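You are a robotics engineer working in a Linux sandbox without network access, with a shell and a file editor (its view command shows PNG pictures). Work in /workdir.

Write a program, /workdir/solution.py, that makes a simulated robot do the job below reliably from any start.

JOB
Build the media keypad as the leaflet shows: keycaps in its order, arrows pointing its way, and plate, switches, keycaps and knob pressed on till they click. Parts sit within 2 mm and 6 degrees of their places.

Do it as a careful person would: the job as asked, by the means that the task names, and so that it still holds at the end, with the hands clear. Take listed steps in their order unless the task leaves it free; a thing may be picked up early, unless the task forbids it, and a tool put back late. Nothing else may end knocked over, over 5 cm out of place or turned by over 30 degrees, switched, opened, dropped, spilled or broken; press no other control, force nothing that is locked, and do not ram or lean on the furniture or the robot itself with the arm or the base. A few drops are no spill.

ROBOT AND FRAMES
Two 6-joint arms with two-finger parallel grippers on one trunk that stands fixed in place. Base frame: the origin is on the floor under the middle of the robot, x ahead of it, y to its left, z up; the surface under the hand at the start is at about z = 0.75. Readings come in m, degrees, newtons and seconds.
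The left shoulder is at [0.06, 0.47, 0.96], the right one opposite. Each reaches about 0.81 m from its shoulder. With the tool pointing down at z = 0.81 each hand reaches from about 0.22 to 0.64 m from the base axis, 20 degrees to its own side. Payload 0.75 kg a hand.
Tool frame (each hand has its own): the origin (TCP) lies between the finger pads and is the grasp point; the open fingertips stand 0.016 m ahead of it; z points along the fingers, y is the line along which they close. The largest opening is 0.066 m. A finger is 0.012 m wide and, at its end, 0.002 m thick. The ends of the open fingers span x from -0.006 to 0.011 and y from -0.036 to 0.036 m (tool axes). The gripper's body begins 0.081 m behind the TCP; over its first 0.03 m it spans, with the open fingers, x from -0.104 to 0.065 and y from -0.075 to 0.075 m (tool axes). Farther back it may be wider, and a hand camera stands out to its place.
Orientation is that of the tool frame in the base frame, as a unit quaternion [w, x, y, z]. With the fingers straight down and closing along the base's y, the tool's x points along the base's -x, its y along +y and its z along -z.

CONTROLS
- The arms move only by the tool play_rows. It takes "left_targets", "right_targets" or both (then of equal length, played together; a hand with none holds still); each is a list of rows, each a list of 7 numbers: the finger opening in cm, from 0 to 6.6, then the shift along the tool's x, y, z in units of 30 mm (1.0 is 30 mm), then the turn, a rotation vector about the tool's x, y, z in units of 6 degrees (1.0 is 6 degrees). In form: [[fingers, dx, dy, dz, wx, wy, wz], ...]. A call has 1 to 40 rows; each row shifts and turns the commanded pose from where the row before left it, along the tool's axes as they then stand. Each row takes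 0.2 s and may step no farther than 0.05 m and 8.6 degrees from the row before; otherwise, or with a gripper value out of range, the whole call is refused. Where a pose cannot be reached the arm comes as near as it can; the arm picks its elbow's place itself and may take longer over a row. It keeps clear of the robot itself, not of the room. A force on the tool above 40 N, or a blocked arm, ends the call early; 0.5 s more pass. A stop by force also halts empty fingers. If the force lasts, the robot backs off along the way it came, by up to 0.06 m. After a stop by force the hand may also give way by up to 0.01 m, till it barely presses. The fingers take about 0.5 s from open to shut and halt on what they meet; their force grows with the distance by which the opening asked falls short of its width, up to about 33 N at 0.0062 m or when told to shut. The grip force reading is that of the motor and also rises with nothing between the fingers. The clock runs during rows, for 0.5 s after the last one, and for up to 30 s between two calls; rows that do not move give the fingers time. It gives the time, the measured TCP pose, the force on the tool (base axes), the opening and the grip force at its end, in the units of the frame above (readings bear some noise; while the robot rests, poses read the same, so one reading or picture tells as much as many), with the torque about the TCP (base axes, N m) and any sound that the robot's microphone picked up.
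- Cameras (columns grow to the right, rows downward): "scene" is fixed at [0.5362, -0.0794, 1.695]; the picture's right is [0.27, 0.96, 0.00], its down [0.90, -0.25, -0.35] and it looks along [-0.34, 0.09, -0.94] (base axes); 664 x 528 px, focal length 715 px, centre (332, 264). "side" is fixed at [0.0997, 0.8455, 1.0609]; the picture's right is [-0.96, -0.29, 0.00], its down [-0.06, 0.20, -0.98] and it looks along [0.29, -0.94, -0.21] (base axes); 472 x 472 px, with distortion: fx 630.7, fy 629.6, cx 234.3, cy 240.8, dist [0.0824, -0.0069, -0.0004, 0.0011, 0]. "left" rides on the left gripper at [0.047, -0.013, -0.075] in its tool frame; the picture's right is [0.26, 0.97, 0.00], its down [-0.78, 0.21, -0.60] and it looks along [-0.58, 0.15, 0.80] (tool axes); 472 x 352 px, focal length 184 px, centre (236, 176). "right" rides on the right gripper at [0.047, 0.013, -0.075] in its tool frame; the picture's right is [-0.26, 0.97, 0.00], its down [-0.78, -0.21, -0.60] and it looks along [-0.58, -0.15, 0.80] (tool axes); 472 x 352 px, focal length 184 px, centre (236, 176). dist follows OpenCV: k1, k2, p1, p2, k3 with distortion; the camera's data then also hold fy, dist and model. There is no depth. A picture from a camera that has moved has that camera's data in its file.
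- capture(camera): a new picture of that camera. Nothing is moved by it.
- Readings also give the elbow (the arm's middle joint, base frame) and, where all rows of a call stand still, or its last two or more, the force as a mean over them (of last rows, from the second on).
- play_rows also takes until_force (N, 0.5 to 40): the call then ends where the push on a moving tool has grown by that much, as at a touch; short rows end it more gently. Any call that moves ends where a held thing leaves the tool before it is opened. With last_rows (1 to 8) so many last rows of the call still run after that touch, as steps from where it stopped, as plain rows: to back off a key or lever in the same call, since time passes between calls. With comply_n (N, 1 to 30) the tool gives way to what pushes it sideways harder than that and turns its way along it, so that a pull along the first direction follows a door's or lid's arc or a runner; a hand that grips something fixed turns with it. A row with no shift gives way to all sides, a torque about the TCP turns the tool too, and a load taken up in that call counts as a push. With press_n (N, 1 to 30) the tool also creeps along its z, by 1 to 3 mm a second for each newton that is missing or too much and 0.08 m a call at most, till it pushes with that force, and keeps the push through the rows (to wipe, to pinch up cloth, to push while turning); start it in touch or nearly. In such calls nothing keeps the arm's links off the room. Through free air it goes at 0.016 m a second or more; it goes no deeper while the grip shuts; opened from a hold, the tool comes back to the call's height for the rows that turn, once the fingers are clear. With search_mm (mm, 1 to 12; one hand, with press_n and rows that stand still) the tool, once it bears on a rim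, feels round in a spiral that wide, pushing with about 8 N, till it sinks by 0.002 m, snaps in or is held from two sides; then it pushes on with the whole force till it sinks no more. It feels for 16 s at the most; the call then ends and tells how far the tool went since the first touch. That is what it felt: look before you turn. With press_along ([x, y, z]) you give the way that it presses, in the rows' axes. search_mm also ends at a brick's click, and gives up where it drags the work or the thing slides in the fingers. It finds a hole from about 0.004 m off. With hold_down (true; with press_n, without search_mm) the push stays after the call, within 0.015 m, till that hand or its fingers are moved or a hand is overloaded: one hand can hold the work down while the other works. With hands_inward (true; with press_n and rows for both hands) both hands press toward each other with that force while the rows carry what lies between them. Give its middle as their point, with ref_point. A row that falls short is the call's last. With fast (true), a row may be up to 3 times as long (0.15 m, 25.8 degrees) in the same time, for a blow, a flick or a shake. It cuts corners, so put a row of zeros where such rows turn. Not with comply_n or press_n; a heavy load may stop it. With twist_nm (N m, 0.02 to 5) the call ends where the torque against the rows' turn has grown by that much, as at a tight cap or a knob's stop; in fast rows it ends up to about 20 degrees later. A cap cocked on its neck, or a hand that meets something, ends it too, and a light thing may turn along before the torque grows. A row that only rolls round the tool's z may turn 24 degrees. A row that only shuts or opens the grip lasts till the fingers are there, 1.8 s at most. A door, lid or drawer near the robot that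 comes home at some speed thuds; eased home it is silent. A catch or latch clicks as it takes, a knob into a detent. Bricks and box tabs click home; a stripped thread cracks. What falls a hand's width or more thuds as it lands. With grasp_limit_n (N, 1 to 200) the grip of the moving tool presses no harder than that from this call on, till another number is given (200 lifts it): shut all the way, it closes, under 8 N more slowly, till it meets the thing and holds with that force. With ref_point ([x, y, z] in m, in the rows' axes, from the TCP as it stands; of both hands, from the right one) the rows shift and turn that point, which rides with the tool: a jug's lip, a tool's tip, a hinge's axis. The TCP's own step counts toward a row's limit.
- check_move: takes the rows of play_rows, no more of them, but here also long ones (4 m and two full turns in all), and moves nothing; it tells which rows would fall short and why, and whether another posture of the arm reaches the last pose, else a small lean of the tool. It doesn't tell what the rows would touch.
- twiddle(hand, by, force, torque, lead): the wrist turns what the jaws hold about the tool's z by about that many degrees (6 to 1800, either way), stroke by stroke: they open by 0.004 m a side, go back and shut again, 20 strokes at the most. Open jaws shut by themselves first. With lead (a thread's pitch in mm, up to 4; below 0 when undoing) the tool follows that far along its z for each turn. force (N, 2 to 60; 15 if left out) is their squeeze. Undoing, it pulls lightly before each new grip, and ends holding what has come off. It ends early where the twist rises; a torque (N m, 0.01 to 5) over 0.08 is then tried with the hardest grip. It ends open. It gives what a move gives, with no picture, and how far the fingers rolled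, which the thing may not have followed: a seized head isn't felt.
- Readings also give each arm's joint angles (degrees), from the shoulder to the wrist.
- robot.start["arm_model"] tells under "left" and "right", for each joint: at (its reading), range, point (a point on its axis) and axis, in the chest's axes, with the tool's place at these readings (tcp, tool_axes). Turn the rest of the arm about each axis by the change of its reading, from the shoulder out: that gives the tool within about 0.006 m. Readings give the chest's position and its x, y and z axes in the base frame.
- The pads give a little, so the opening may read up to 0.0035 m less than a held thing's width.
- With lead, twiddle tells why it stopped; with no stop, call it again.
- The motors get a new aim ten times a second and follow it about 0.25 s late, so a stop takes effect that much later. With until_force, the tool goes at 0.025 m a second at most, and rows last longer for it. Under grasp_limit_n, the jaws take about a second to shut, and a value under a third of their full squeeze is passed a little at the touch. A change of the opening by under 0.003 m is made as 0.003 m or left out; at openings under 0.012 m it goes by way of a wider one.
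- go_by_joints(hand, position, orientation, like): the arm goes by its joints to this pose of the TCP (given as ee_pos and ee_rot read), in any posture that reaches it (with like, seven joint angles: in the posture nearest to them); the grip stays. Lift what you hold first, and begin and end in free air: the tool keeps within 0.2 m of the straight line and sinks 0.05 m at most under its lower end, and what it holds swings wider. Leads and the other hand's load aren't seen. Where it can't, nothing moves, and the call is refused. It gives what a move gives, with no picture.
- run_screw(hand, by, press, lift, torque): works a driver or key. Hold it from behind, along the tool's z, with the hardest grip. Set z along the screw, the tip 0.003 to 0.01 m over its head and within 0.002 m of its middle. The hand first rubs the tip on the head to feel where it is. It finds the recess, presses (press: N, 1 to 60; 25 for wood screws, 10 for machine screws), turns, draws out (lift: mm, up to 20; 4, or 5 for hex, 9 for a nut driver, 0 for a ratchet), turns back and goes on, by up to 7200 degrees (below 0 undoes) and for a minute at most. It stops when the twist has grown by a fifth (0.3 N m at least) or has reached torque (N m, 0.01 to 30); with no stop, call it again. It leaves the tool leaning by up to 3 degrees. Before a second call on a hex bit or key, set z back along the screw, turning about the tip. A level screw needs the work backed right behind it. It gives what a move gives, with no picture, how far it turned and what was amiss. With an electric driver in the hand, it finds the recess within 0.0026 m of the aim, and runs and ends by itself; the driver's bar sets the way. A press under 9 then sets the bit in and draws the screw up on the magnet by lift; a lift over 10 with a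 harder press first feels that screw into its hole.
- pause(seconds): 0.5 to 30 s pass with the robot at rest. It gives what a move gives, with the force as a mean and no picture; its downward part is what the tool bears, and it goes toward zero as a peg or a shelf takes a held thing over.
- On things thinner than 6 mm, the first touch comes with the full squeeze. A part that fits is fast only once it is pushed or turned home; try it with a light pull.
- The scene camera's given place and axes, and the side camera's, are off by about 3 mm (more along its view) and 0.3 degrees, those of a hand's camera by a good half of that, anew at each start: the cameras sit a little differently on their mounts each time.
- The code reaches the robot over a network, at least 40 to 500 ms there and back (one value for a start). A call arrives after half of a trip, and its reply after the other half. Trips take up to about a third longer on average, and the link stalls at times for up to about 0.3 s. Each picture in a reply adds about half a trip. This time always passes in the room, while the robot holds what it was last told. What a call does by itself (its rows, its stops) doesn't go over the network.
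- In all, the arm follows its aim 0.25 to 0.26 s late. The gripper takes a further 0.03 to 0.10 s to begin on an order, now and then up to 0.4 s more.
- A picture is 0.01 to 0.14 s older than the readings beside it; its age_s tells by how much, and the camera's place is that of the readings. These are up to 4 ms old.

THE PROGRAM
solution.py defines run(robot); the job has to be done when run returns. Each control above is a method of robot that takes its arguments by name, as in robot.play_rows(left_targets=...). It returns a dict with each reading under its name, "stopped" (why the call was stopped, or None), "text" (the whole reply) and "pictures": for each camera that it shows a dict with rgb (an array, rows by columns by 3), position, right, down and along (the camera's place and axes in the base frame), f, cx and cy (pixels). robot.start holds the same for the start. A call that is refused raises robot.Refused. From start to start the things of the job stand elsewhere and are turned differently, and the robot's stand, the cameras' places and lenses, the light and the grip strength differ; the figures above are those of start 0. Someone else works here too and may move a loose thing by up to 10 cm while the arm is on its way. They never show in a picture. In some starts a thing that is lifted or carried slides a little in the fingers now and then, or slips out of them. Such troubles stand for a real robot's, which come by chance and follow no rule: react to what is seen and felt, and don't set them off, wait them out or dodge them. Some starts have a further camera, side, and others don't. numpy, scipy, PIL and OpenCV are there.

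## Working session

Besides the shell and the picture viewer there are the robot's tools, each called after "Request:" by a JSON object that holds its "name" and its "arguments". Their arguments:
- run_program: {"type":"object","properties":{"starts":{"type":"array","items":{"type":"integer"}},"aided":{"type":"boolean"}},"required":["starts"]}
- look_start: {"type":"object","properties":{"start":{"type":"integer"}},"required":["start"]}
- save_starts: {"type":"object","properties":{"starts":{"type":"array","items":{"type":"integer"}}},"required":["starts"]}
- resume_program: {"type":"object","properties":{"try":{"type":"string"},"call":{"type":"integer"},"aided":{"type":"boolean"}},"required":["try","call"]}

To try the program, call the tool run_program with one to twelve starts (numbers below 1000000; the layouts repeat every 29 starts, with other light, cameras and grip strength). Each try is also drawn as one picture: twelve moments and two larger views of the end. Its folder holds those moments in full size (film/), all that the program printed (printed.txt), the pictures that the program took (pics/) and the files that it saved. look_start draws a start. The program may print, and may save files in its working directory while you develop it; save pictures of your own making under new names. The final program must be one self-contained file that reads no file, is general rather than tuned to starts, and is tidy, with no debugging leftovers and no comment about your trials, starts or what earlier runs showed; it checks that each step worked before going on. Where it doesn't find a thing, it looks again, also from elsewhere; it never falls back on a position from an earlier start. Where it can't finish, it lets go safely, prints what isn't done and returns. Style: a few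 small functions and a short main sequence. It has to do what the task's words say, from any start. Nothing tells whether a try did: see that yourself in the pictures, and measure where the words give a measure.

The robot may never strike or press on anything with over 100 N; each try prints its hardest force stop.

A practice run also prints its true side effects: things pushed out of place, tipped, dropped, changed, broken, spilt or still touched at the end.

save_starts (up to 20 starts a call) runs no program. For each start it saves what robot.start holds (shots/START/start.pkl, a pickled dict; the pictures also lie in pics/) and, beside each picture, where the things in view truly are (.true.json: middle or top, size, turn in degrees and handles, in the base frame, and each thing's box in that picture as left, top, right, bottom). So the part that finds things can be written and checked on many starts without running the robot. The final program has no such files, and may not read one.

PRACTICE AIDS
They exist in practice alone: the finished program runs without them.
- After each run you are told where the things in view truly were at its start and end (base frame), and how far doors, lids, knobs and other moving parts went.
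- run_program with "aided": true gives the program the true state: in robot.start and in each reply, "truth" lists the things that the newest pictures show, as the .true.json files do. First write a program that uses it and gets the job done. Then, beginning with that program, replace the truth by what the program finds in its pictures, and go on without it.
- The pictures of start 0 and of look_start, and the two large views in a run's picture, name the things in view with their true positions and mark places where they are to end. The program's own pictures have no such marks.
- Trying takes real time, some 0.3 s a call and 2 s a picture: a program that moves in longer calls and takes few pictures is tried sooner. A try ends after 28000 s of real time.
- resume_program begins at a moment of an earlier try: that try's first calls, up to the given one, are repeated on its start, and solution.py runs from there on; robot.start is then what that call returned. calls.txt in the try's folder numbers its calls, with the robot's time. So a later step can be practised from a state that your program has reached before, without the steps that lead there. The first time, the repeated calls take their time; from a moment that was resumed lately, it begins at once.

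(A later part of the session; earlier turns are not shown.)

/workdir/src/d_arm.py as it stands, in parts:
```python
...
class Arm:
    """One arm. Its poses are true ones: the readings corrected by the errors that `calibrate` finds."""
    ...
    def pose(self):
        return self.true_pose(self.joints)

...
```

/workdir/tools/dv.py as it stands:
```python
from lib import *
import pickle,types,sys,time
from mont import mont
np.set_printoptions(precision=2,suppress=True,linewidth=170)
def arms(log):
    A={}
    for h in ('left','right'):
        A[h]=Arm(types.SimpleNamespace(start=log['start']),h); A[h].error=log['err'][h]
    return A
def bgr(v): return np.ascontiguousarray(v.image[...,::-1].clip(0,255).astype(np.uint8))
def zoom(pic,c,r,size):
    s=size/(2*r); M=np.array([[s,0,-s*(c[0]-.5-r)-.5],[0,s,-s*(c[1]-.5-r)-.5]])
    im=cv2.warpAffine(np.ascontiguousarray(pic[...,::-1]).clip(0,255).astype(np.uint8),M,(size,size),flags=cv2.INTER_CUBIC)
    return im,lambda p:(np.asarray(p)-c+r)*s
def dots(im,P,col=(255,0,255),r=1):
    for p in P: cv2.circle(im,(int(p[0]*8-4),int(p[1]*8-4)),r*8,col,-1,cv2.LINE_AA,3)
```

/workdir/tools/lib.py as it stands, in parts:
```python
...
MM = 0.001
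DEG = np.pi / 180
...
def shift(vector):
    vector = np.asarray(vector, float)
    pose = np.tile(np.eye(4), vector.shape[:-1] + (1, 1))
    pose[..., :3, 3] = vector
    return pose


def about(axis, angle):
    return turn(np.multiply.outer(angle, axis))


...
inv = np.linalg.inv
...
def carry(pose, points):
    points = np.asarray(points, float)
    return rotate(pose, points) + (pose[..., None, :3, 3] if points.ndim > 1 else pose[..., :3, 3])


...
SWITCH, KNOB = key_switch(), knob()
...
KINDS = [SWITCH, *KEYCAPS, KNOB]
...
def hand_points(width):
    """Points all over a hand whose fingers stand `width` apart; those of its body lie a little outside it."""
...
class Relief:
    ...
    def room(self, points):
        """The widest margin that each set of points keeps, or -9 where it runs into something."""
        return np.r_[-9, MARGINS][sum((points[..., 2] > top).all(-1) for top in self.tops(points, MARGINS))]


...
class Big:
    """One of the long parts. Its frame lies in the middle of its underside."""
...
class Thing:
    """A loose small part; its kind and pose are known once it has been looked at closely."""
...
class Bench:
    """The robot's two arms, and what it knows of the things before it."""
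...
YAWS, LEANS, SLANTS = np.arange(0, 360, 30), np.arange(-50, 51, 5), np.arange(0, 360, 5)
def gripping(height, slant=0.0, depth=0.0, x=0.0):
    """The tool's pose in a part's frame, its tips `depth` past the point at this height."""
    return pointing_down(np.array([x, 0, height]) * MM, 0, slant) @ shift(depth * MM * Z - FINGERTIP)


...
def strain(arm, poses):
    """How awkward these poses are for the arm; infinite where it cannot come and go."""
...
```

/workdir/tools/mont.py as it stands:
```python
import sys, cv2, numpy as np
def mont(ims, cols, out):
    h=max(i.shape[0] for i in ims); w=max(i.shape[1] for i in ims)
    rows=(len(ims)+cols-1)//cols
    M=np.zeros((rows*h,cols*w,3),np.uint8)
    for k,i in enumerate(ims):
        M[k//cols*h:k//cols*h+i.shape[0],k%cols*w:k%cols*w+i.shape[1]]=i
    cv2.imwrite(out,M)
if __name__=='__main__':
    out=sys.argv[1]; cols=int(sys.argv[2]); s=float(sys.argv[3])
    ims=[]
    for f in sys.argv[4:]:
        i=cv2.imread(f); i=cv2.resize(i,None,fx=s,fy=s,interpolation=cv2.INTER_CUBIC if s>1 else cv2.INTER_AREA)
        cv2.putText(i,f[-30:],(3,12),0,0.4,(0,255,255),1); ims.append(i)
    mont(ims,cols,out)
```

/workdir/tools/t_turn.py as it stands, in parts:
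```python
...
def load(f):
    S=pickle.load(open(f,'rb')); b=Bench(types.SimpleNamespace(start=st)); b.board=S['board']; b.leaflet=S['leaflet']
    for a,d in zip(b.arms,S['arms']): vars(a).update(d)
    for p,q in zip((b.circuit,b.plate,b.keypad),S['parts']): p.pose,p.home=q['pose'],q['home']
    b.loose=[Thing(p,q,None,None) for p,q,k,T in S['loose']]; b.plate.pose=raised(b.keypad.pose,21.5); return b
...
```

```bash
cd /workdir && sed -n '/FAKE CLICK/,$p' runs/098_start488/out.txt | grep -v "^ *push\|^ *slide\|^ *settle" | cut -c1-170 | head -120
```

```text
   FAKE CLICK red keycap
   > sits_true #940 t1501  red keycap 0.500
    sits_true pic133 q0.72 [-0.2 0.7 -1.0 0.2 0.0 -0.0]
    sits_true pic133 q0.42 [-3.3 1.1 0.0 0.3 -0.4 -0.7]
   < sits_true False
   > press_on #941 t1501 left 8 14
    LEVEL 14 8.0
   < press_on False
   STAYED red keycap False False
   > press_on #950 t1515 left 8
    LEVEL 56 8.1
   < press_on False
   TROUBLE the red keycap is not fast in its seat
 > recover #964 t1537 
  > free_hands #964 t1537 
  > survey #966 t1539 
  < survey 
 > fit_small #973 t1548  red keycap 22.100
  > inspect #973 t1548  Thing(None [439. 160. 767.])
  < Thing(None [439. 160. 767.]) False
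  > inspect #977 t1555  Thing(None [ 328. -200.  767.])
   pic137 knob 0.92 T90 | knob 0.91 T90 | knob 0.77 T83 | yellow 0.70 T0 | knob 0.69 T0
  < Thing(knob [ 317. -203.  761.] T90) True
  > survey #987 t1570 
  < survey 
  > inspect #991 t1578  Thing(None [439. 160. 767.])
  < Thing(None [439. 160. 767.]) False
  > inspect #995 t1584  Thing(None [ 328. -200.  767.])
   pic141 knob 0.95 T91 | knob 0.94 T91 | yellow 0.72 T179 | yellow 0.72 T100 | yellow 0.71 T179
  < Thing(knob [ 318. -203.  761.] T91) True
  > inspect #1024 t1626  Thing(None [380. -51. 767.])
   pic148 white  0.37 T179 | white  0.36 T179 | white  0.30 T0 | white  0.27 T0 | white  0.23 T100
   pic148 white  0.36 T179 | white  0.33 T0 | white  0.31 T179 | white  0.25 T0 | white  0.24 T178
   pic149 white  0.39 T179 | white  0.38 T179 | white  0.30 T0 | white  0.30 T0 | white  0.27 T100
   pic149 white  0.34 T179 | white  0.34 T179 | white  0.33 T0 | white  0.33 T0 | white  0.24 T179
   pic150 white  0.38 T179 | white  0.37 T179 | white  0.32 T0 | white  0.32 T0 | white  0.27 T99
   pic150 white  0.35 T179 | white  0.34 T179 | white  0.33 T0 | white  0.32 T0 | white  0.20 T179
  < Thing(white keycap [382. -55. 766.] T179) True
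  > put_right #1063 t1697  red keycap
   > tip_off #1063 t1697  -1.000
    > take_big #1063 t1697  keypad
     > choose_big_grasp #1063 t1697  keypad False -1.000
     < choose_big_grasp 0.515 0 [-18.5 0.0 20.0 -180.0 0.0 0.0] 46 [0. 0. 0.]
     > measure_big #1063 t1697  keypad
      measure_big pic156 q0.69 [-0.8 0.4 -0.5 0.3 0.2 0.2]
      measure_big pic156 q0.35 [0.8 -0.4 -0.4 -0.2 -0.1 0.2]
     width 0.0459
    < take_big [428.4 112.0 761.0 0.0 0.0 43.2]
    measure_held_big pic157 q0.57 [0.5 -0.3 -0.2 0.2 0.3 -0.8]
    measure_held_big pic158 q0.62 [0.0 -0.0 -0.2 -0.1 0.2 0.1]
    > lay_down #1086 t1748  keypad
     measure_held_big pic159 q0.63 [0.1 0.1 -0.0 0.2 -0.1 0.0]
     > lower #1090 t1752 left 6
     < lower 5.156
     measure_held_big pic160 q0.59 [0.3 0.2 0.8 0.6 -2.9 0.4]
     > lower #1103 t1773 left 6
     < lower 6.651
     measure_held_big pic161 q0.60 [-0.0 -0.0 -0.0 -0.1 0.1 0.0]
     > lower #1116 t1794 left 6
     < lower 6.671
     measure_held_big pic162 q0.60 [0.0 -0.0 0.0 -0.0 -0.0 0.0]
     > lower #1123 t1804 left 6
     < lower 7.078
     measure_held_big pic163 q0.59 [0.0 0.0 -0.0 -0.0 0.0 0.0]
     > lower #1128 t1811 left 6
     < lower 6.975
     measure_held_big pic164 q0.60 [0.0 0.0 0.0 -0.0 0.0 -0.0]
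     > lower #1133 t1817 left 6
     < lower 9.222
     measure_held_big pic165 q0.60 [-0.0 -0.0 -0.0 -0.1 0.1 0.0]
     > lower #1145 t1836 left 6
     < lower 6.736
     measure_held_big pic166 q0.60 [0.0 -0.0 -0.0 -0.0 0.0 0.0]
     > lower #1150 t1843 left 6
     < lower 6.917
     measure_held_big pic167 q0.60 [-0.0 -0.0 -0.0 -0.0 0.1 0.0]
     > lower #1157 t1853 left 6
     < lower 6.308
     measure_held_big pic168 q0.59 [0.1 0.1 0.2 0.2 -0.8 0.1]
     > lower #1163 t1862 left 6
     < lower 7.191
     measure_held_big pic169 q0.59 [-0.0 0.0 0.0 -0.0 0.1 -0.0]
     > lower #1174 t1879 left 6
     < lower 7.052
     measure_held_big pic170 q0.59 [-0.0 0.0 0.0 -0.0 0.0 -0.0]
     > lower #1179 t1885 left 6
     < lower 4.385
     measure_held_big pic171 q0.58 [0.2 0.1 0.6 0.3 -2.2 0.0]
     > lower #1189 t1901 left 6
     < lower 5.827
    > survey #1202 t1923 
    < survey 
   > measure_big #1206 t1930  keypad
    measure_big pic173 q0.58 [-0.6 -3.4 3.8 -0.2 -2.1 -0.1]
    measure_big pic173 q0.30 [1.4 3.0 1.8 0.0 0.2 0.3]
   > press_on #1210 t1936 left 8
    LEVEL 56 6.6
   < press_on False
  < put_right False
  TROUBLE a red keycap is missing
 > recover #1222 t1955 
  > free_hands #1222 t1955 
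  > survey #1224 t1958 
  < survey 
 > fit_small #1231 t1966  red keycap 22.100
  > inspect #1231 t1966  Thing(None [454. 188. 767.])
  < Thing(None [454. 188. 767.]) False
  > inspect #1235 t1973  Thing(None [ 328. -200.  767.])
   pic177 knob 0.97 T90 | knob 0.95 T89 | knob 0.74 T84 | yellow 0.72 T179 | yellow 0.69 T98
   pic178 knob 0.94 T89 | knob 0.94 T89 | knob 0.76 T88 | yellow 0.71 T179 | yellow 0.69 T179
  < Thing(knob [ 318. -204.  761.] T89) True
  > survey #1248 t1995 
  < survey 
  > inspect #1252 t2003  Thing(None [454. 188. 767.])
  < Thing(None [454. 188. 767.]) False
  > inspect #1256 t2009  Thing(None [ 328. -200.  767.])
   pic182 knob 0.91 T90 | knob 0.91 T90 | knob 0.76 T83 | yellow 0.72 T179 | knob 0.69 T0
  < Thing(knob [ 318. -204.  761.] T90) True
  > inspect #1288 t2054  Thing(None [383. -88. 767.])
   pic190 white  0.36 T179 | white  0.35 T179 | white  0.32 T0 | white  0.32 T0 | white  0.22 T99
```

View /workdir/runs/098_start488/film.png

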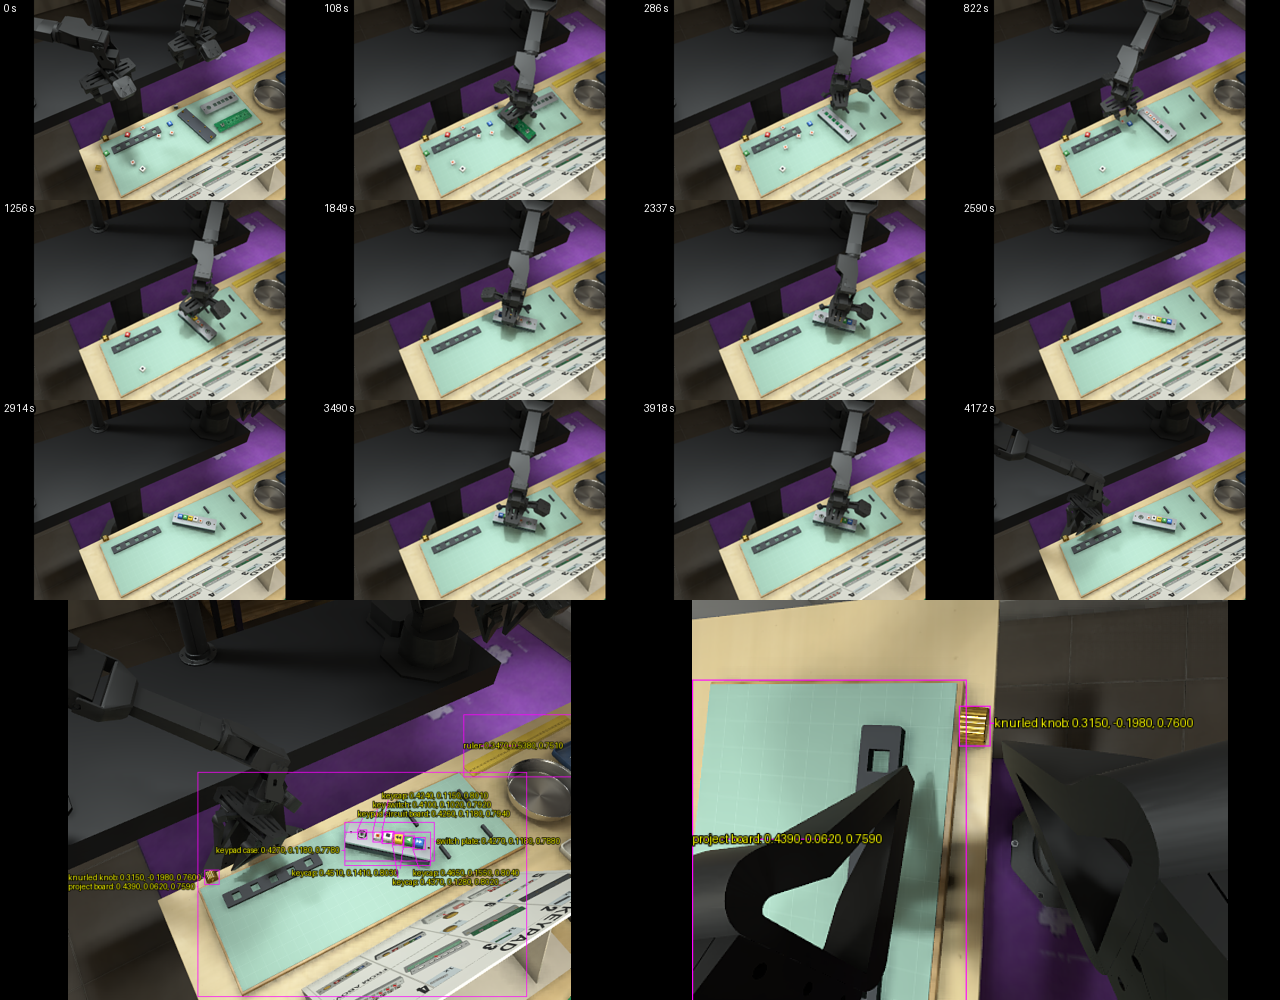

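```bash
cd /workdir && cat src/i_bench.py
```

```text
# ---------------------------------------------------------------- what lies where

@dataclass(eq=False)
class Big:
    """One of the long parts. Its frame lies in the middle of its underside."""
    name: str
    edges: np.ndarray
    blocks: list            # outlines and their heights
    width: float
    hold: float             # the height of the fingertips on it
    height: float           # at which it lies over the mat at first
    handle: tuple = None    # x, width and hold of a bit by which it can be lifted from above, however it lies
    pose: np.ndarray = None
    home: np.ndarray = None
    lost: bool = False      # whether it may no longer lie at its pose

    @property
    def corners(self):
        return at_height(along_outline(oblong(160, self.width), 8), 0)

    def paint_in(self, view, board):
        """How likely each pixel shows the part's colour."""
        find_paints(view, board)
        green = view.shares[..., PAINTS.index("green")]
        rack = view.covered_by(carry(board, at_height(RACK, 6.2)))
        return green if self.edges is CIRCUIT_EDGES else (view.cover - green) * (1 - rack)

    def painted(self, view, paint, pose):
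        inside = at_height(along_outline(oblong(150, 36), 5), np.median(self.edges[:, 2]) / MM)
        return sample(paint, view.project(carry(pose, inside))).mean()

    def on_stands(self):
        return (self.home is not None and gap(self.pose[:3, 3], self.home[:3, 3]) < 20 * MM
                and abs(carry(inv(self.home) @ self.pose, self.corners)[:, 2]).max() < 4 * MM)

    def lies_at(self, places):
        ends = at_height(oblong(146, 24), 0)
        return np.linalg.norm(carry(places, ends) - carry(self.pose, ends), axis=-1).max(-1).min() < 3.7 * MM


@dataclass(eq=False)
class Thing:
    """A loose small part; its kind and pose are known once it has been looked at closely."""
    point: np.ndarray
    paints: np.ndarray
    kind: Kind = None
    pose: np.ndarray = None

    def block(self):
        if self.pose is None:
            return shift(self.point), disc(21), 9
        corners = carry(self.pose, self.kind.corners) / MM
        return np.eye(4), cv2.convexHull(corners[:, :2].astype(np.float32))[:, 0], corners[:, 2].max()


class Bench:
    """The robot's two arms, and what it knows of the things before it."""

    def __init__(self, robot):
        self.robot = robot
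        self.arms = self.left, self.right = Arm(robot, "left"), Arm(robot, "right")
        self.plate = Big("plate", PLATE_EDGES, [(oblong(160, 46), 5)], 46, 0.3, 8, (69.7, 20.3, 1))
        self.circuit = Big("circuit board", CIRCUIT_EDGES, [(oblong(154, 40), 1.6), (disc(16, KNOB_X), 20)], 40, -3.5, 8,
                           (KNOB_X, 12, 2.6))
        self.keypad = Big("case", CASE_EDGES, [(oblong(160, 46), 14), (oblong(66, 34), 19), (oblong(150, 4), 25)], 46, 4, 0)
        self.big, self.loose, self.first_view = [self.plate, self.circuit, self.keypad], [], None
        self.wary, self.tips = False, 0     # whether a part may have fallen on the keypad, and how often that was tilted

    def relief(self, without=None, fixed_only=False):
        blocks = [(self.board, oblong(590, 210), 0), (self.board, RACK, 6.2),
                  (np.eye(4), oblong(354, 2000), 850),                          # the robot's stand
                  (self.leaflet, oblong(1200, 300, 0, 178), 25),                # tools beside the leaflet
                  (self.leaflet, oblong(320, 300, -460, -60), 40)]              # the dish
        blocks += [(self.board, stand, 8) for stand in STANDS]
        blocks += [(part.pose, *block) for part in self.big if part is not without for block in part.blocks]
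        blocks += [thing.block() for thing in self.loose if thing is not without and not fixed_only]
        return Relief(self.board, self.leaflet, blocks)

    def over_rack(self, point):
        return bool((abs(carry(inv(self.board), point)[:2] / MM - RACK.mean(0)) < np.ptp(RACK, axis=0) / 2 + 3).all())

    def sort_out(self, view):
        """Keeps the paints over the bare mat or table, bright ones over the dark rack, and those that stand out from the floor."""
        pixels = np.stack(np.meshgrid(*[np.arange(size) + 0.5 for size in view.open.shape[::-1]]), -1)
        x, y, _ = np.moveaxis(carry(inv(self.leaflet), view.hits(pixels, TABLE_Z)) / MM, -1, 0)
        fixed, behind = self.relief(fixed_only=True), np.zeros(x.shape)
        for level in MAT_Z + np.array([2, 6, 12, 18, 24, 31, 38]) * MM:
            points = view.hits(pixels, level)
            top = fixed.tops(points, [2])[0]
            behind = np.maximum(behind, (top - MAT_Z) * (top > level) * (points[..., 0] > 0.185))
        low = (x > -295) & (x < 385) & (y > -300) & (y < np.where(abs(x) < 216, -1, 25)) & (behind < 7 * MM)
        bare, past_edge = low & (behind == 0), np.maximum(x - TABLE_CORNER[0], TABLE_CORNER[1] - y) + 3
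        find_paints(view, self.board)
        floor = ((past_edge > 0) * view.open)[..., None]
        usual = cv2.blur(view.shares * floor, (61, 61)) / (cv2.blur(floor, (61, 61))[..., None] + 1e-6)
        view.shares = np.maximum(view.shares - floor * usual, 0)
        view.shares[..., :-1] *= low[..., None]
        view.shares[~bare, -3:-1] = view.shares[~bare, -3:-1] ** 3 * [1, 0]
        cover = np.where(bare & (past_edge < 0), view.cover, view.shares[..., :-1].sum(2) * (past_edge < 4))
        view.cover = np.clip(2.5 * cover - 1.25, 0, 1)
        return view

    def note_loose(self, view, near=None, steepest=42 * DEG):
        """Brings the list of loose parts up to date with this view. Around `near` it adds none that may be mere glare."""
        steep = lambda point: unit(view.pose[:3, 3] - point)[2] > np.cos(steepest)
        patch = np.mgrid[-4:5:2, -4:5:2, 0:1].reshape(3, -1).T * MM
        self.sort_out(view)
        self.loose = [thing for thing in self.loose
                      if not (steep(thing.point) and paints_at(view, thing.point + patch)[-1] > 0.9)]
        frame = self.board @ shift([20 * MM, 0, 5 * MM])
        cover, grid = top_view(view, view.cover, frame, (0.36, 0.17), 1.5 * MM)
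        cover = cv2.GaussianBlur(cover, (0, 0), 3)
        cover -= np.maximum(*[cv2.morphologyEx(cover, cv2.MORPH_OPEN, np.ones(line)) for line in ((1, 41), (41, 1))])
        for peak in sorted(peaks(cover, 4, 0.23), key=lambda peak: -cover[peak]):
            point = carry(frame, [*grid[peak], 0])
            paints = paints_at(view, point + patch)
            point = view.hits(view.project(point), floor_under(self.board, point) + 6 * MM)
            wanted = near is None or gap(point, near) < 50 * MM and paints[PAINTS.index("white")] < 0.8 * paints[:-1].sum()
            if wanted and steep(point) and all(gap(point, thing.point) > 13 * MM for thing in self.loose):
                self.loose.append(Thing(point, paints))
        return view

    def spot_big(self, view, part):
        """The two likeliest poses of a long part in a picture from afar; a lost one may lean."""
        paint = part.paint_in(view, self.board)
        if part.lost and view.changed is not None:
            paint = np.maximum(view.changed * (paint + 1), 2 * paint * view.covered_by(carry(part.pose, part.corners)))
        homes = [other.home for other in self.big if other is not part and other.pose is not None and not other.lost and other.on_stands()]

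        def worth(fit):
            pose, quality = fit
            own = part.home is not None and gap(pose[:3, 3], part.home[:3, 3]) < 12 * MM
            taken = any(gap(pose[:3, 3], home[:3, 3]) < 40 * MM for home in homes)
            edge_on = pose[:3, 2] @ unit(view.pose[:3, 3] - pose[:3, 3]) < 0.2
            odd = np.clip((off_board(self.board, pose[:3, 3]) + 15) / 100, 0, 0.3) + 0.09 * tilt_of(pose) + edge_on
            return quality + 0.3 * part.painted(view, paint, pose) + 0.15 * own - 0.3 * taken - odd

        rolls, give = ((-45, -22, 0, 22, 45), 5) if part.lost else ((0,), 0.1)
        guesses = [guess for roll in rolls for guess in spot_long_part(view, paint, self.board, part.edges, part.height, roll * DEG)]
        fits = [refine([view], part.edges, guess, (2, 2, 0.1, give, give, 1.5), (3, 2, 1.5)) for guess in guesses]
        best, *others = [pose for pose, _ in sorted(fits, key=worth, reverse=True)]
        return best, max(others, key=lambda pose: gap(pose[:3, 3], best[:3, 3]) > 15 * MM or abs(pose[:3, 0] @ best[:3, 0]) < 0.95)

    def scene(self):
        view = View(self.robot.capture(camera="scene")["pictures"]["scene"])
        self.first_view = self.first_view or view
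        change = np.log((view.image + 20) / (self.first_view.image + 20))
        view.changed = np.clip(np.linalg.norm(change - np.median(change, (0, 1)), axis=2) / 0.15 - 0.5, 0, 1)
        return view

    def park(self, *arms):
        for arm in arms:
            drawn_in, parked = parking(arm)
            if not np.allclose(arm.joints, parked, atol=4 * DEG):
                travel(arm, arm.true_pose(drawn_in), self.relief())
                arm.swing(parked)

    def use(self, arm):
        """Takes the other arm out of this one's way, and this one back from its side."""
        self.park(self.left if arm is self.right else self.right)
        drawn_in, parked = parking(arm)
        if np.allclose(arm.joints, parked, atol=4 * DEG):
            arm.swing(drawn_in)
        return arm

    def survey(self):
        self.park(*self.arms)
        self.loose = []
        return self.note_loose(self.scene(), steepest=70 * DEG)

    def get_ready(self):
        """Finds the board and the things on it, and calibrates both arms against them."""
        for arm in self.arms:
            for joints in parking(arm):
                arm.swing(joints)
        view = self.scene()
        self.board, quality = find_board(view)
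        if quality < 0.25:
            raise Trouble("the project board is not to be seen")
        self.leaflet = find_leaflet(view, self.board)
        self.plate.home, self.circuit.home = self.board @ shift(np.array([[-195, -45, 8], [-195, 45, 8]]) * MM)
        for part in self.big:
            part.pose, _ = self.spot_big(view, part)
        self.note_loose(view, steepest=70 * DEG)
        for arm in (self.right, self.left):
            calibrate(self.use(arm), self.board, [(part.edges, part.pose) for part in self.big])
```

```bash
cd /workdir && sed -n '/#704/,$p' runs/098_start490/out.txt | grep -v "^ *push\|^ *slide\|^ *settle" | cut -c1-170 | grep -n -B22 -A3 "no hand can" | head -60
```

```text
148-     > choose_big_grasp #950 t1393  keypad False 1.000
149-     < choose_big_grasp 0.179 0 [18.5 0.0 20.0 0.0 180.0 0.0] 46 [0. 0. 0.]
150-     > measure_big #950 t1393  keypad
151-      measure_big pic161 q0.75 [0.0 0.4 0.1 -0.1 -0.2 0.1]
152-      measure_big pic161 q0.49 [-0.0 -0.4 0.3 -0.0 0.2 0.1]
153-     width 0.0456
154-    < take_big [481.1 251.8 761.0 -0.0 -0.0 -164.6]
155-    measure_held_big pic162 q0.65 [-0.0 0.2 -0.2 -0.1 0.2 0.0]
156-    measure_held_big pic163 q0.70 [-0.2 -0.1 -0.0 -0.0 -0.0 -0.0]
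157-    > lay_down #970 t1428  keypad
158-     measure_held_big pic164 q0.70 [0.0 0.2 -0.0 0.4 -0.1 -0.0]
159-     > lower #974 t1435 left 6
160-     < lower 3.164
161-    > survey #987 t1455 
162-    < survey 
163-   > measure_big #991 t1462  keypad
164-    measure_big pic166 q0.76 [-1.2 0.4 0.5 -0.1 -0.3 0.2]
165-    measure_big pic166 q0.50 [1.2 -0.4 0.7 0.1 0.3 0.2]
166-   > press_on #995 t1468 left 5.600
167-    LEVEL 56 5.8
168-   < press_on False
169-  < put_right False
170:  TROUBLE no hand can get at the switch
171- > recover #1008 t1488 
172-  > free_hands #1008 t1488 
173-  > survey #1010 t1491 
--
200-     < lower 4.147
201-     measure_held_big pic174 q0.63 [0.1 0.0 -0.0 -0.0 0.1 -0.0]
202-     > lower #1064 t1580 left 6
203-     < lower 9.568
204-     measure_held_big pic175 q0.64 [0.0 -0.0 -0.0 -0.0 0.0 -0.0]
205-     > lower #1076 t1597 left 6
206-     < lower 9.804
207-     measure_held_big pic176 q0.63 [0.0 -0.0 -0.0 -0.1 0.0 -0.0]
208-     > lower #1080 t1601 left 6
209-     < lower 9.697
210-     measure_held_big pic177 q0.63 [0.0 0.0 -0.0 0.0 -0.0 -0.0]
211-     > lower #1084 t1605 left 6
212-     < lower 1.005
213-    > survey #1092 t1617 
214-    < survey 
215-   > measure_big #1096 t1621  keypad
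216-    measure_big pic179 q0.74 [1.1 -0.9 0.5 -0.1 0.3 0.0]
217-    measure_big pic179 q0.49 [-1.1 0.9 0.5 0.1 -0.2 -0.0]
218-   > press_on #1100 t1626 left 5.600
219-    LEVEL 56 7.1
220-   < press_on False
221-  < put_right False
222:  TROUBLE no hand can get at the switch
223- > recover #1109 t1639 
224-  > free_hands #1109 t1639 
225-  > survey #1111 t1642 
--
252-     < lower 4.936
253-     measure_held_big pic187 q0.59 [0.0 0.0 -0.0 0.1 -0.1 0.0]
254-     > lower #1162 t1723 left 6
255-     < lower 5.238
256-     measure_held_big pic188 q0.60 [-0.0 0.0 -0.0 0.1 -0.0 -0.0]
257-     > lower #1170 t1734 left 6
```

View /workdir/runs/098_start490/film.png

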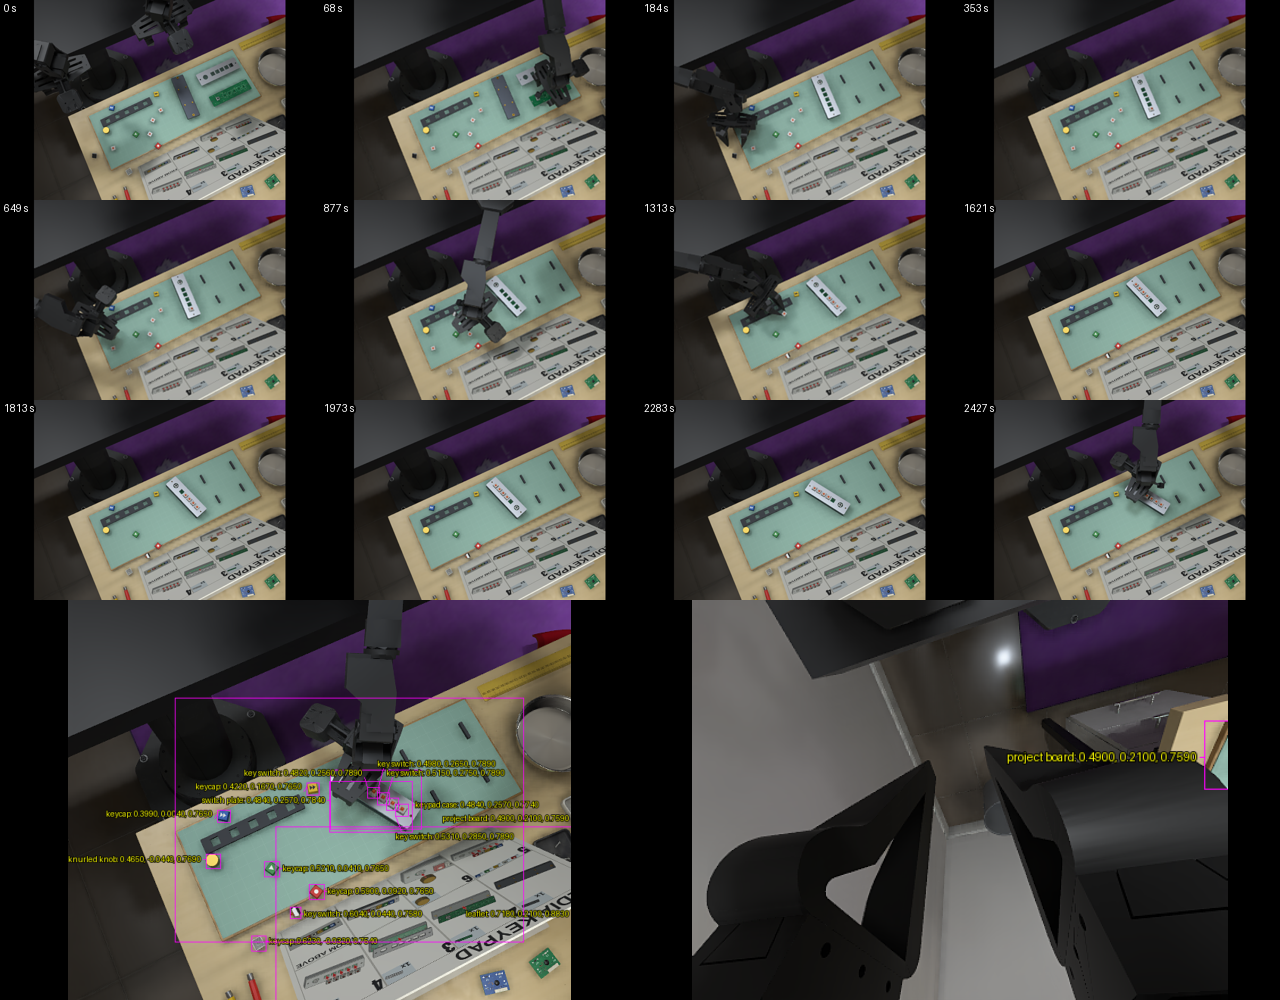

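```bash
cd /workdir && grep -v "^ *push\|^ *slide\|^ *settle" runs/098_start490/out.txt | cut -c1-170 | grep -n -B22 -A1 "> put_right #950" | head -60; ls runs/098_start490 | head -30
```

```text
432-   < lower 1.377
433-   > has_entered #933 t1374  0.000
434-    measure_held pic159 q0.60 [0.1 -0.0 -0.3 0.7 -0.4 -0.4]
435-    look_at_seat pic159 q0.75 [-0.0 0.2 -0.2 -0.1 -0.1 0.1]
436-    seen [-0.01 -0.09  1.25] hold 4.1
437-   < has_entered True
438-   > has_entered #939 t1380  0.300
439-    measure_held pic160 q0.60 [0.1 -0.1 -0.2 0.1 -0.2 -0.1]
440-    look_at_seat pic160 q0.75 [-0.0 0.2 -0.2 -0.1 -0.1 0.1]
441-    seen [0.07 0.02 1.11] hold 4.3
442-   < has_entered True
443-   > press_on #942 t1382 left 5.600
444-    !! 948 ['heard: snap'] None [-0.1, -0.6, 8.7]
445-    LEVEL 56 0.0
446-   < press_on True
447- > fit_small #950 t1393  switch 22.100
448-  > choose_grasp #950 t1393  Thing(switch [607.  41. 758.] T71) 0
449-  < choose_grasp left [3.5 0.0 23.0 0.0 180.0 0.0] inf
450-  > make_room #950 t1393  Thing(switch [607.  41. 758.] T71) inf
451-   > choose_any_grasp #950 t1393  Thing(switch [607.  41. 758.] T71)
452-   < choose_any_grasp left [-10.7 -9.9 9.8 -87.6 46.9 -17.4] inf 0.024
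453-  < make_room False
454:  > put_right #950 t1393  switch
455-   > tip_off #950 t1393  1.000
calls.txt
ck1017.pkl
ck1118.pkl
ck1226.pkl
ck128.pkl
ck1336.pkl
ck1497.pkl
ck1571.pkl
ck252.pkl
ck50.pkl
ck561.pkl
ck652.pkl
ck714.pkl
ck81.pkl
ck827.pkl
ck874.pkl
ck950.pkl
film
film.png
out.txt
pics
pics.pkl
printed.txt
solution.py
```

```bash
cd /workdir && head -12 tools/lib.py; grep -n "^def " tools/lib.py; cat tools/build.py; grep -l "restore\|ck[0-9]" tools/*.py | head
```

```text
"""Builds the media keypad: circuit board, plate, five switches, five keycaps and the knob, in the leaflet's order.

The scene camera finds the board and the parts roughly. Each arm is then calibrated against the board, and the hand
cameras measure every part before it is taken, in the fingers, and over its seat. Parts that lie the wrong way up are
set down and taken anew till they stand upright. The left hand fits each part and pushes till it clicks.

Poses are 4x4 matrices in m and radians; sizes given as bare numbers are in mm.
"""
import itertools
from contextlib import suppress
from dataclasses import dataclass, replace

44:def unit(v):
48:def turn(vector):
56:def shift(vector):
63:def about(axis, angle):
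71:def flat(x, y, z, yaw):
75:def nudge(six):
79:def moved_to(pose, point):
85:def raised(pose, height):
89:def backed(pose, distance):
96:def rotate(pose, vectors):
100:def carry(pose, points):
105:def rotation_vector(pose):
109:def yaw_of(pose):
113:def tilt_of(pose):
117:def wrap(angle, period=2 * np.pi):
121:def gap(a, b):
126:def pointing_down(point, yaw, lean=0.0):
133:def oblong(length, width=None, x=0.0, y=0.0):
137:def disc(diameter, x=0.0, y=0.0, corners=20):
142:def at_height(outline, z):
146:def edge(a, b, spacing, normal=Z, other=None, smooth=False):
154:def rim(outline, z, spacing=3, normal=Z):
159:def tinted(edges, tint):
164:def solid(lower, z0, upper, z1, spacing=3, smooth=False):
173:def finger_edges(side):
180:def spots_along(outline):
211:def within(outline, points):
216:def face(outline, z, up, paint, marks=(), spacing=1.0):
226:def walls(lower, z0, upper, z1, paint):
238:def arrow(back, tip, half):
265:def keycap(colour, ink, symbol, turns):
275:def key_switch():
285:def knob():
306:def camera_pose(picture):
345:def sample(image, pixels):
351:def contrast(change, tints):
356:def seen_edges(view, edges, placed):
367:def clearness(change, level):
371:def nearest_edges(view, pixels, normals, tints, reach):
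387:def align(sights, place, spread, reaches, start=None):
413:def refine(views, edges, guess, spread, reaches=(8, 6, 4, 3, 2, 1.5), frame=None):
422:def locate(view, edges, guess, spread, frame=None):
453:def finger_corners(side, width):
460:def rows_needed(poses):
638:def along_outline(outline, spacing):
643:def hand_points(width):
686:def travel(arm, goal, relief):
705:def top_view(view, image, frame, half, pixel):
712:def find_board(view):
728:def find_leaflet(view, board):
745:def spot_long_part(view, paint, board, edges, height, roll):
768:def peaks(image, radius, least):
772:def fit_errors(arm, shots, board, marks):
792:def parking(arm):
806:def calibrate(arm, board, marks):
828:def to_segment(points, a, b):
835:def find_paints(view, board):
858:def likeness(view, skin, poses):
868:def off_board(board, points):
873:def floor_under(board, points):
877:def grounded(kind, poses, floor):
882:def lying(kind, board, rest, guesses):
890:def search(views, board, point, kind, rest, leaning, random):
906:def centre(kind, pose):
910:def mark_contrast(views, kind, poses):
925:def fit_part(views, kind, guess, leaning):
941:def upright(pose):
945:def readings(views, board, point, kinds):
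957:def propped_readings(views, board, point, kind):
967:def paints_at(view, points):
972:def resemblance(kind, paints):
1173:def gripping(height, slant=0.0, depth=0.0, x=0.0):
1178:def opening(kind):
1182:def strain(arm, poses):
1192:def effort(arm, poses, relief, width):
1200:def free_spots(bench, relief):
1212:def wall_spots(bench, relief):
1257:def choose_grasp(bench, thing, seat, reluctance):
1277:def choose_any_grasp(bench, thing):
1290:def seated_tools(bench, seat):
1300:def look_at(bench, arm, point, distance, earlier=()):
1316:def inspect(bench, thing):
1338:def overviews(bench, arms):
1346:def find(bench, kind, count=1):
1360:def measure_held(arm, view):
1375:def reach_for(bench, arm, thing, grasp, width):
1398:def pick_up(bench, arm, thing, grasp):
1410:def set_down(bench, arm):
1428:def move_into_the_open(bench, thing, arm, grasp, width):
1439:def make_room(bench, thing, worth):
1454:def fetch(bench, kind, seat):
1479:def lower(arm, goal, entry):
1490:def look_along(bench, part, tool, height):
1503:def measure_big(bench, part, tool):
1512:def fit_leaning(bench, part, guess, eye):
1525:def find_big(bench, part):
1539:def measure_held_big(arm):
1552:def lay_down(bench, part, place, entry=6):
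1567:def choose_big_grasp(bench, part, places, by_handle, off_middle):
1583:def lift_big(bench, part, grasp, width, middle):
1597:def take_big(bench, part, places, base=None, by_handle=(False,), off_middle=0):
1611:def too_far(bench, poses):
1616:def mat_places(bench, part):
1628:def handy_places(bench):
1635:def draw_keypad_near(bench):
1643:def tip_off(bench, off_middle):
1666:def back_on_stands(bench, part):
1672:def put_on_pins(bench, part, base, places, entry):
1683:def push_till_click(arm, most, clicks):
1695:def press_on(arm, top, width, force=56):
1708:def lifted(edges, height, x=0):
1712:def fit_circuit_board(bench):
1718:def fit_plate(bench):
1733:def look_at_seat(bench, seat, give):
1746:def line_up(bench, seat, goal):
1757:def has_entered(bench, seat, leeway):
1764:def sits_true(bench, kind, seat, share):
1772:def press_home(bench, kind, seat):
1779:def has_stayed(bench, kind, seat):
1785:def insert(bench, seat, goal):
1804:def put_right(bench, kind, seat):
1812:def fit_small(bench, kind, x):
1831:def free_hands(bench):
1843:def recover(bench):
1852:def attempt(bench, step, arguments, tries=8):
1864:def run(robot):
import sys,glob
src=''.join(open(f).read() for f in sorted(glob.glob('/workdir/src/*.py')))
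open('/workdir/tools/lib.py','w').write(src)
if len(sys.argv)>1 and sys.argv[1]!='-':
    src+='\n\n'+''.join(open(f).read()+'\n' for f in sys.argv[1:])
open('/workdir/solution.py','w').write(src)
tools/t_body.py
tools/t_ck.py
tools/t_col.py
tools/t_fb5.py
tools/t_grasp.py
tools/t_ins2.py
tools/t_ins3.py
tools/t_route.py
tools/t_st2.py
```

```bash
cd /workdir && cat tools/t_ck.py | head -30
```

```text
from dv import *
def restore(name):
    S = pickle.load(open('/workdir/runs/' + name, 'rb')); b = Bench.__new__(Bench)
    n=int(name.split('start')[1].split('/')[0].split('_')[0]); b.robot=types.SimpleNamespace(start=pickle.load(open(f'/workdir/shots/{n}/start.pkl','rb')))
    b.arms = b.left, b.right = Arm.__new__(Arm), Arm.__new__(Arm)
    for a, d in zip(b.arms, S['arms']): vars(a).update(d); a.robot = b.robot; a.part = None
    b.board, b.leaflet = S['board'], S['leaflet']; parts = b.circuit, b.plate, b.keypad = [Big(**d) for d in S['parts']]; b.big = [p for p in parts if p.name in S['big']]
    b.loose = [Thing(p, q, None if k is None else KINDS[k], T) for p, q, k, T in S['loose']]
    return b
```

```bash
cd /workdir/tools && cat > t_reach9.py <<'EOF'
from dv import *
S = pickle.load(open('/workdir/runs/098_start490/ck950.pkl', 'rb')); b = Bench.__new__(Bench)
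b.arms = b.left, b.right = Arm.__new__(Arm), Arm.__new__(Arm)
for a, d in zip(b.arms, S['arms']): vars(a).update(d); a.part = None
b.board, b.leaflet = S['board'], S['leaflet']; parts = b.circuit, b.plate, b.keypad = [Big(**d) for d in S['parts']]; b.big = [p for p in parts if p.name in S['big']]
b.loose = [Thing(p, q, None if k is None else KINDS[k], T) for p, q, k, T in S['loose']]
thing = [t for t in b.loose if t.kind is SWITCH][0]
print(thing.pose.round(3), carry(inv(b.board), thing.point) / MM, carry(inv(b.leaflet), thing.point) / MM)
relief, corners = b.relief(without=thing), carry(thing.pose, thing.kind.corners); low = corners[:, 2].min()
for arm in b.arms:
  print(arm.side)
  for deg in range(0, 360, 10):
    spin = about(Z, deg * DEG)
    tools = shift([*thing.point[:2], low]) @ spin @ gripping(max(4.5, (thing.point[2] - low) / MM - 2), LEANS * DEG)
    width = 2 * abs((corners - thing.point) @ spin[:3, 1]).max() + 6 * MM
    s = strain(arm, tools); r = relief.room(carry(tools, hand_points(width)))
    if (s < np.inf).any(): print(deg, round(width * 1000), ' '.join('%d:%d(%d)' % (l, x, y) for l, x, y in zip(LEANS, s, r) if x < np.inf))
EOF
python3 t_reach9.py
```

```text
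[[ 0.03  1.    0.06  0.61]
 [-0.31  0.07 -0.95  0.05]
 [-0.95  0.01  0.31  0.76]
 [ 0.    0.    0.    1.  ]] [164.93 113.59  -2.76] [166.93 -19.41  -2.76]
left
0 24 -50:8(-9)
110 23 40:6(-9) 45:5(-9) 50:4(-9)
120 25 35:4(-9) 40:3(-9) 45:3(-9) 50:4(-9)
130 26 30:6(-9) 35:3(-9) 40:3(-9) 45:6(-9)
150 27 35:5(-9) 40:4(-9)
160 27 30:8(-9) 35:4(-9) 40:3(-9) 45:4(-9) 50:4(-9)
170 26 35:7(-9) 40:4(-9) 45:4(-9) 50:4(-9)
180 24 50:8(-9)
290 23 -50:5(-9) -45:5(-9) -40:7(-9)
300 25 -50:4(-9) -45:3(-9) -40:4(-9) -35:6(-9)
310 26 -45:5(-9) -40:3(-9) -35:4(-9) -30:9(-9)
320 27 -40:4(-9) -35:3(-9) -30:7(-9)
330 27 -40:3(-9) -35:3(-9) -30:8(-9)
340 27 -50:4(-9) -45:4(-9) -40:3(-9) -35:4(-9)
350 26 -50:4(-9) -45:4(-9) -40:5(-9)
right
```

```bash
cd /workdir/tools && for h in 2 3 4 5; do echo "+$h"; sed "s/MM - 2), LEANS/MM - 2) + $h, LEANS/" t_reach9.py > t_reach9b.py; python3 t_reach9b.py | grep -E "\((-2|[0-9])" | head -4; done
```

```text
+2
+3
350 26 -50:4(-9) -45:4(-9) -40:5(-2) -35:9(-2)
+4
350 26 -50:4(-9) -45:4(-2) -40:5(-2) -35:9(-2)
+5
0 24 -50:7(1)
160 27 30:7(-2) 35:3(-9) 40:3(-9) 45:4(-9) 50:4(-9)
340 27 -50:4(-9) -45:4(-9) -40:3(-9) -35:4(-2)
350 26 -50:4(-2) -45:4(-2) -40:5(-2) -35:9(1)
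```

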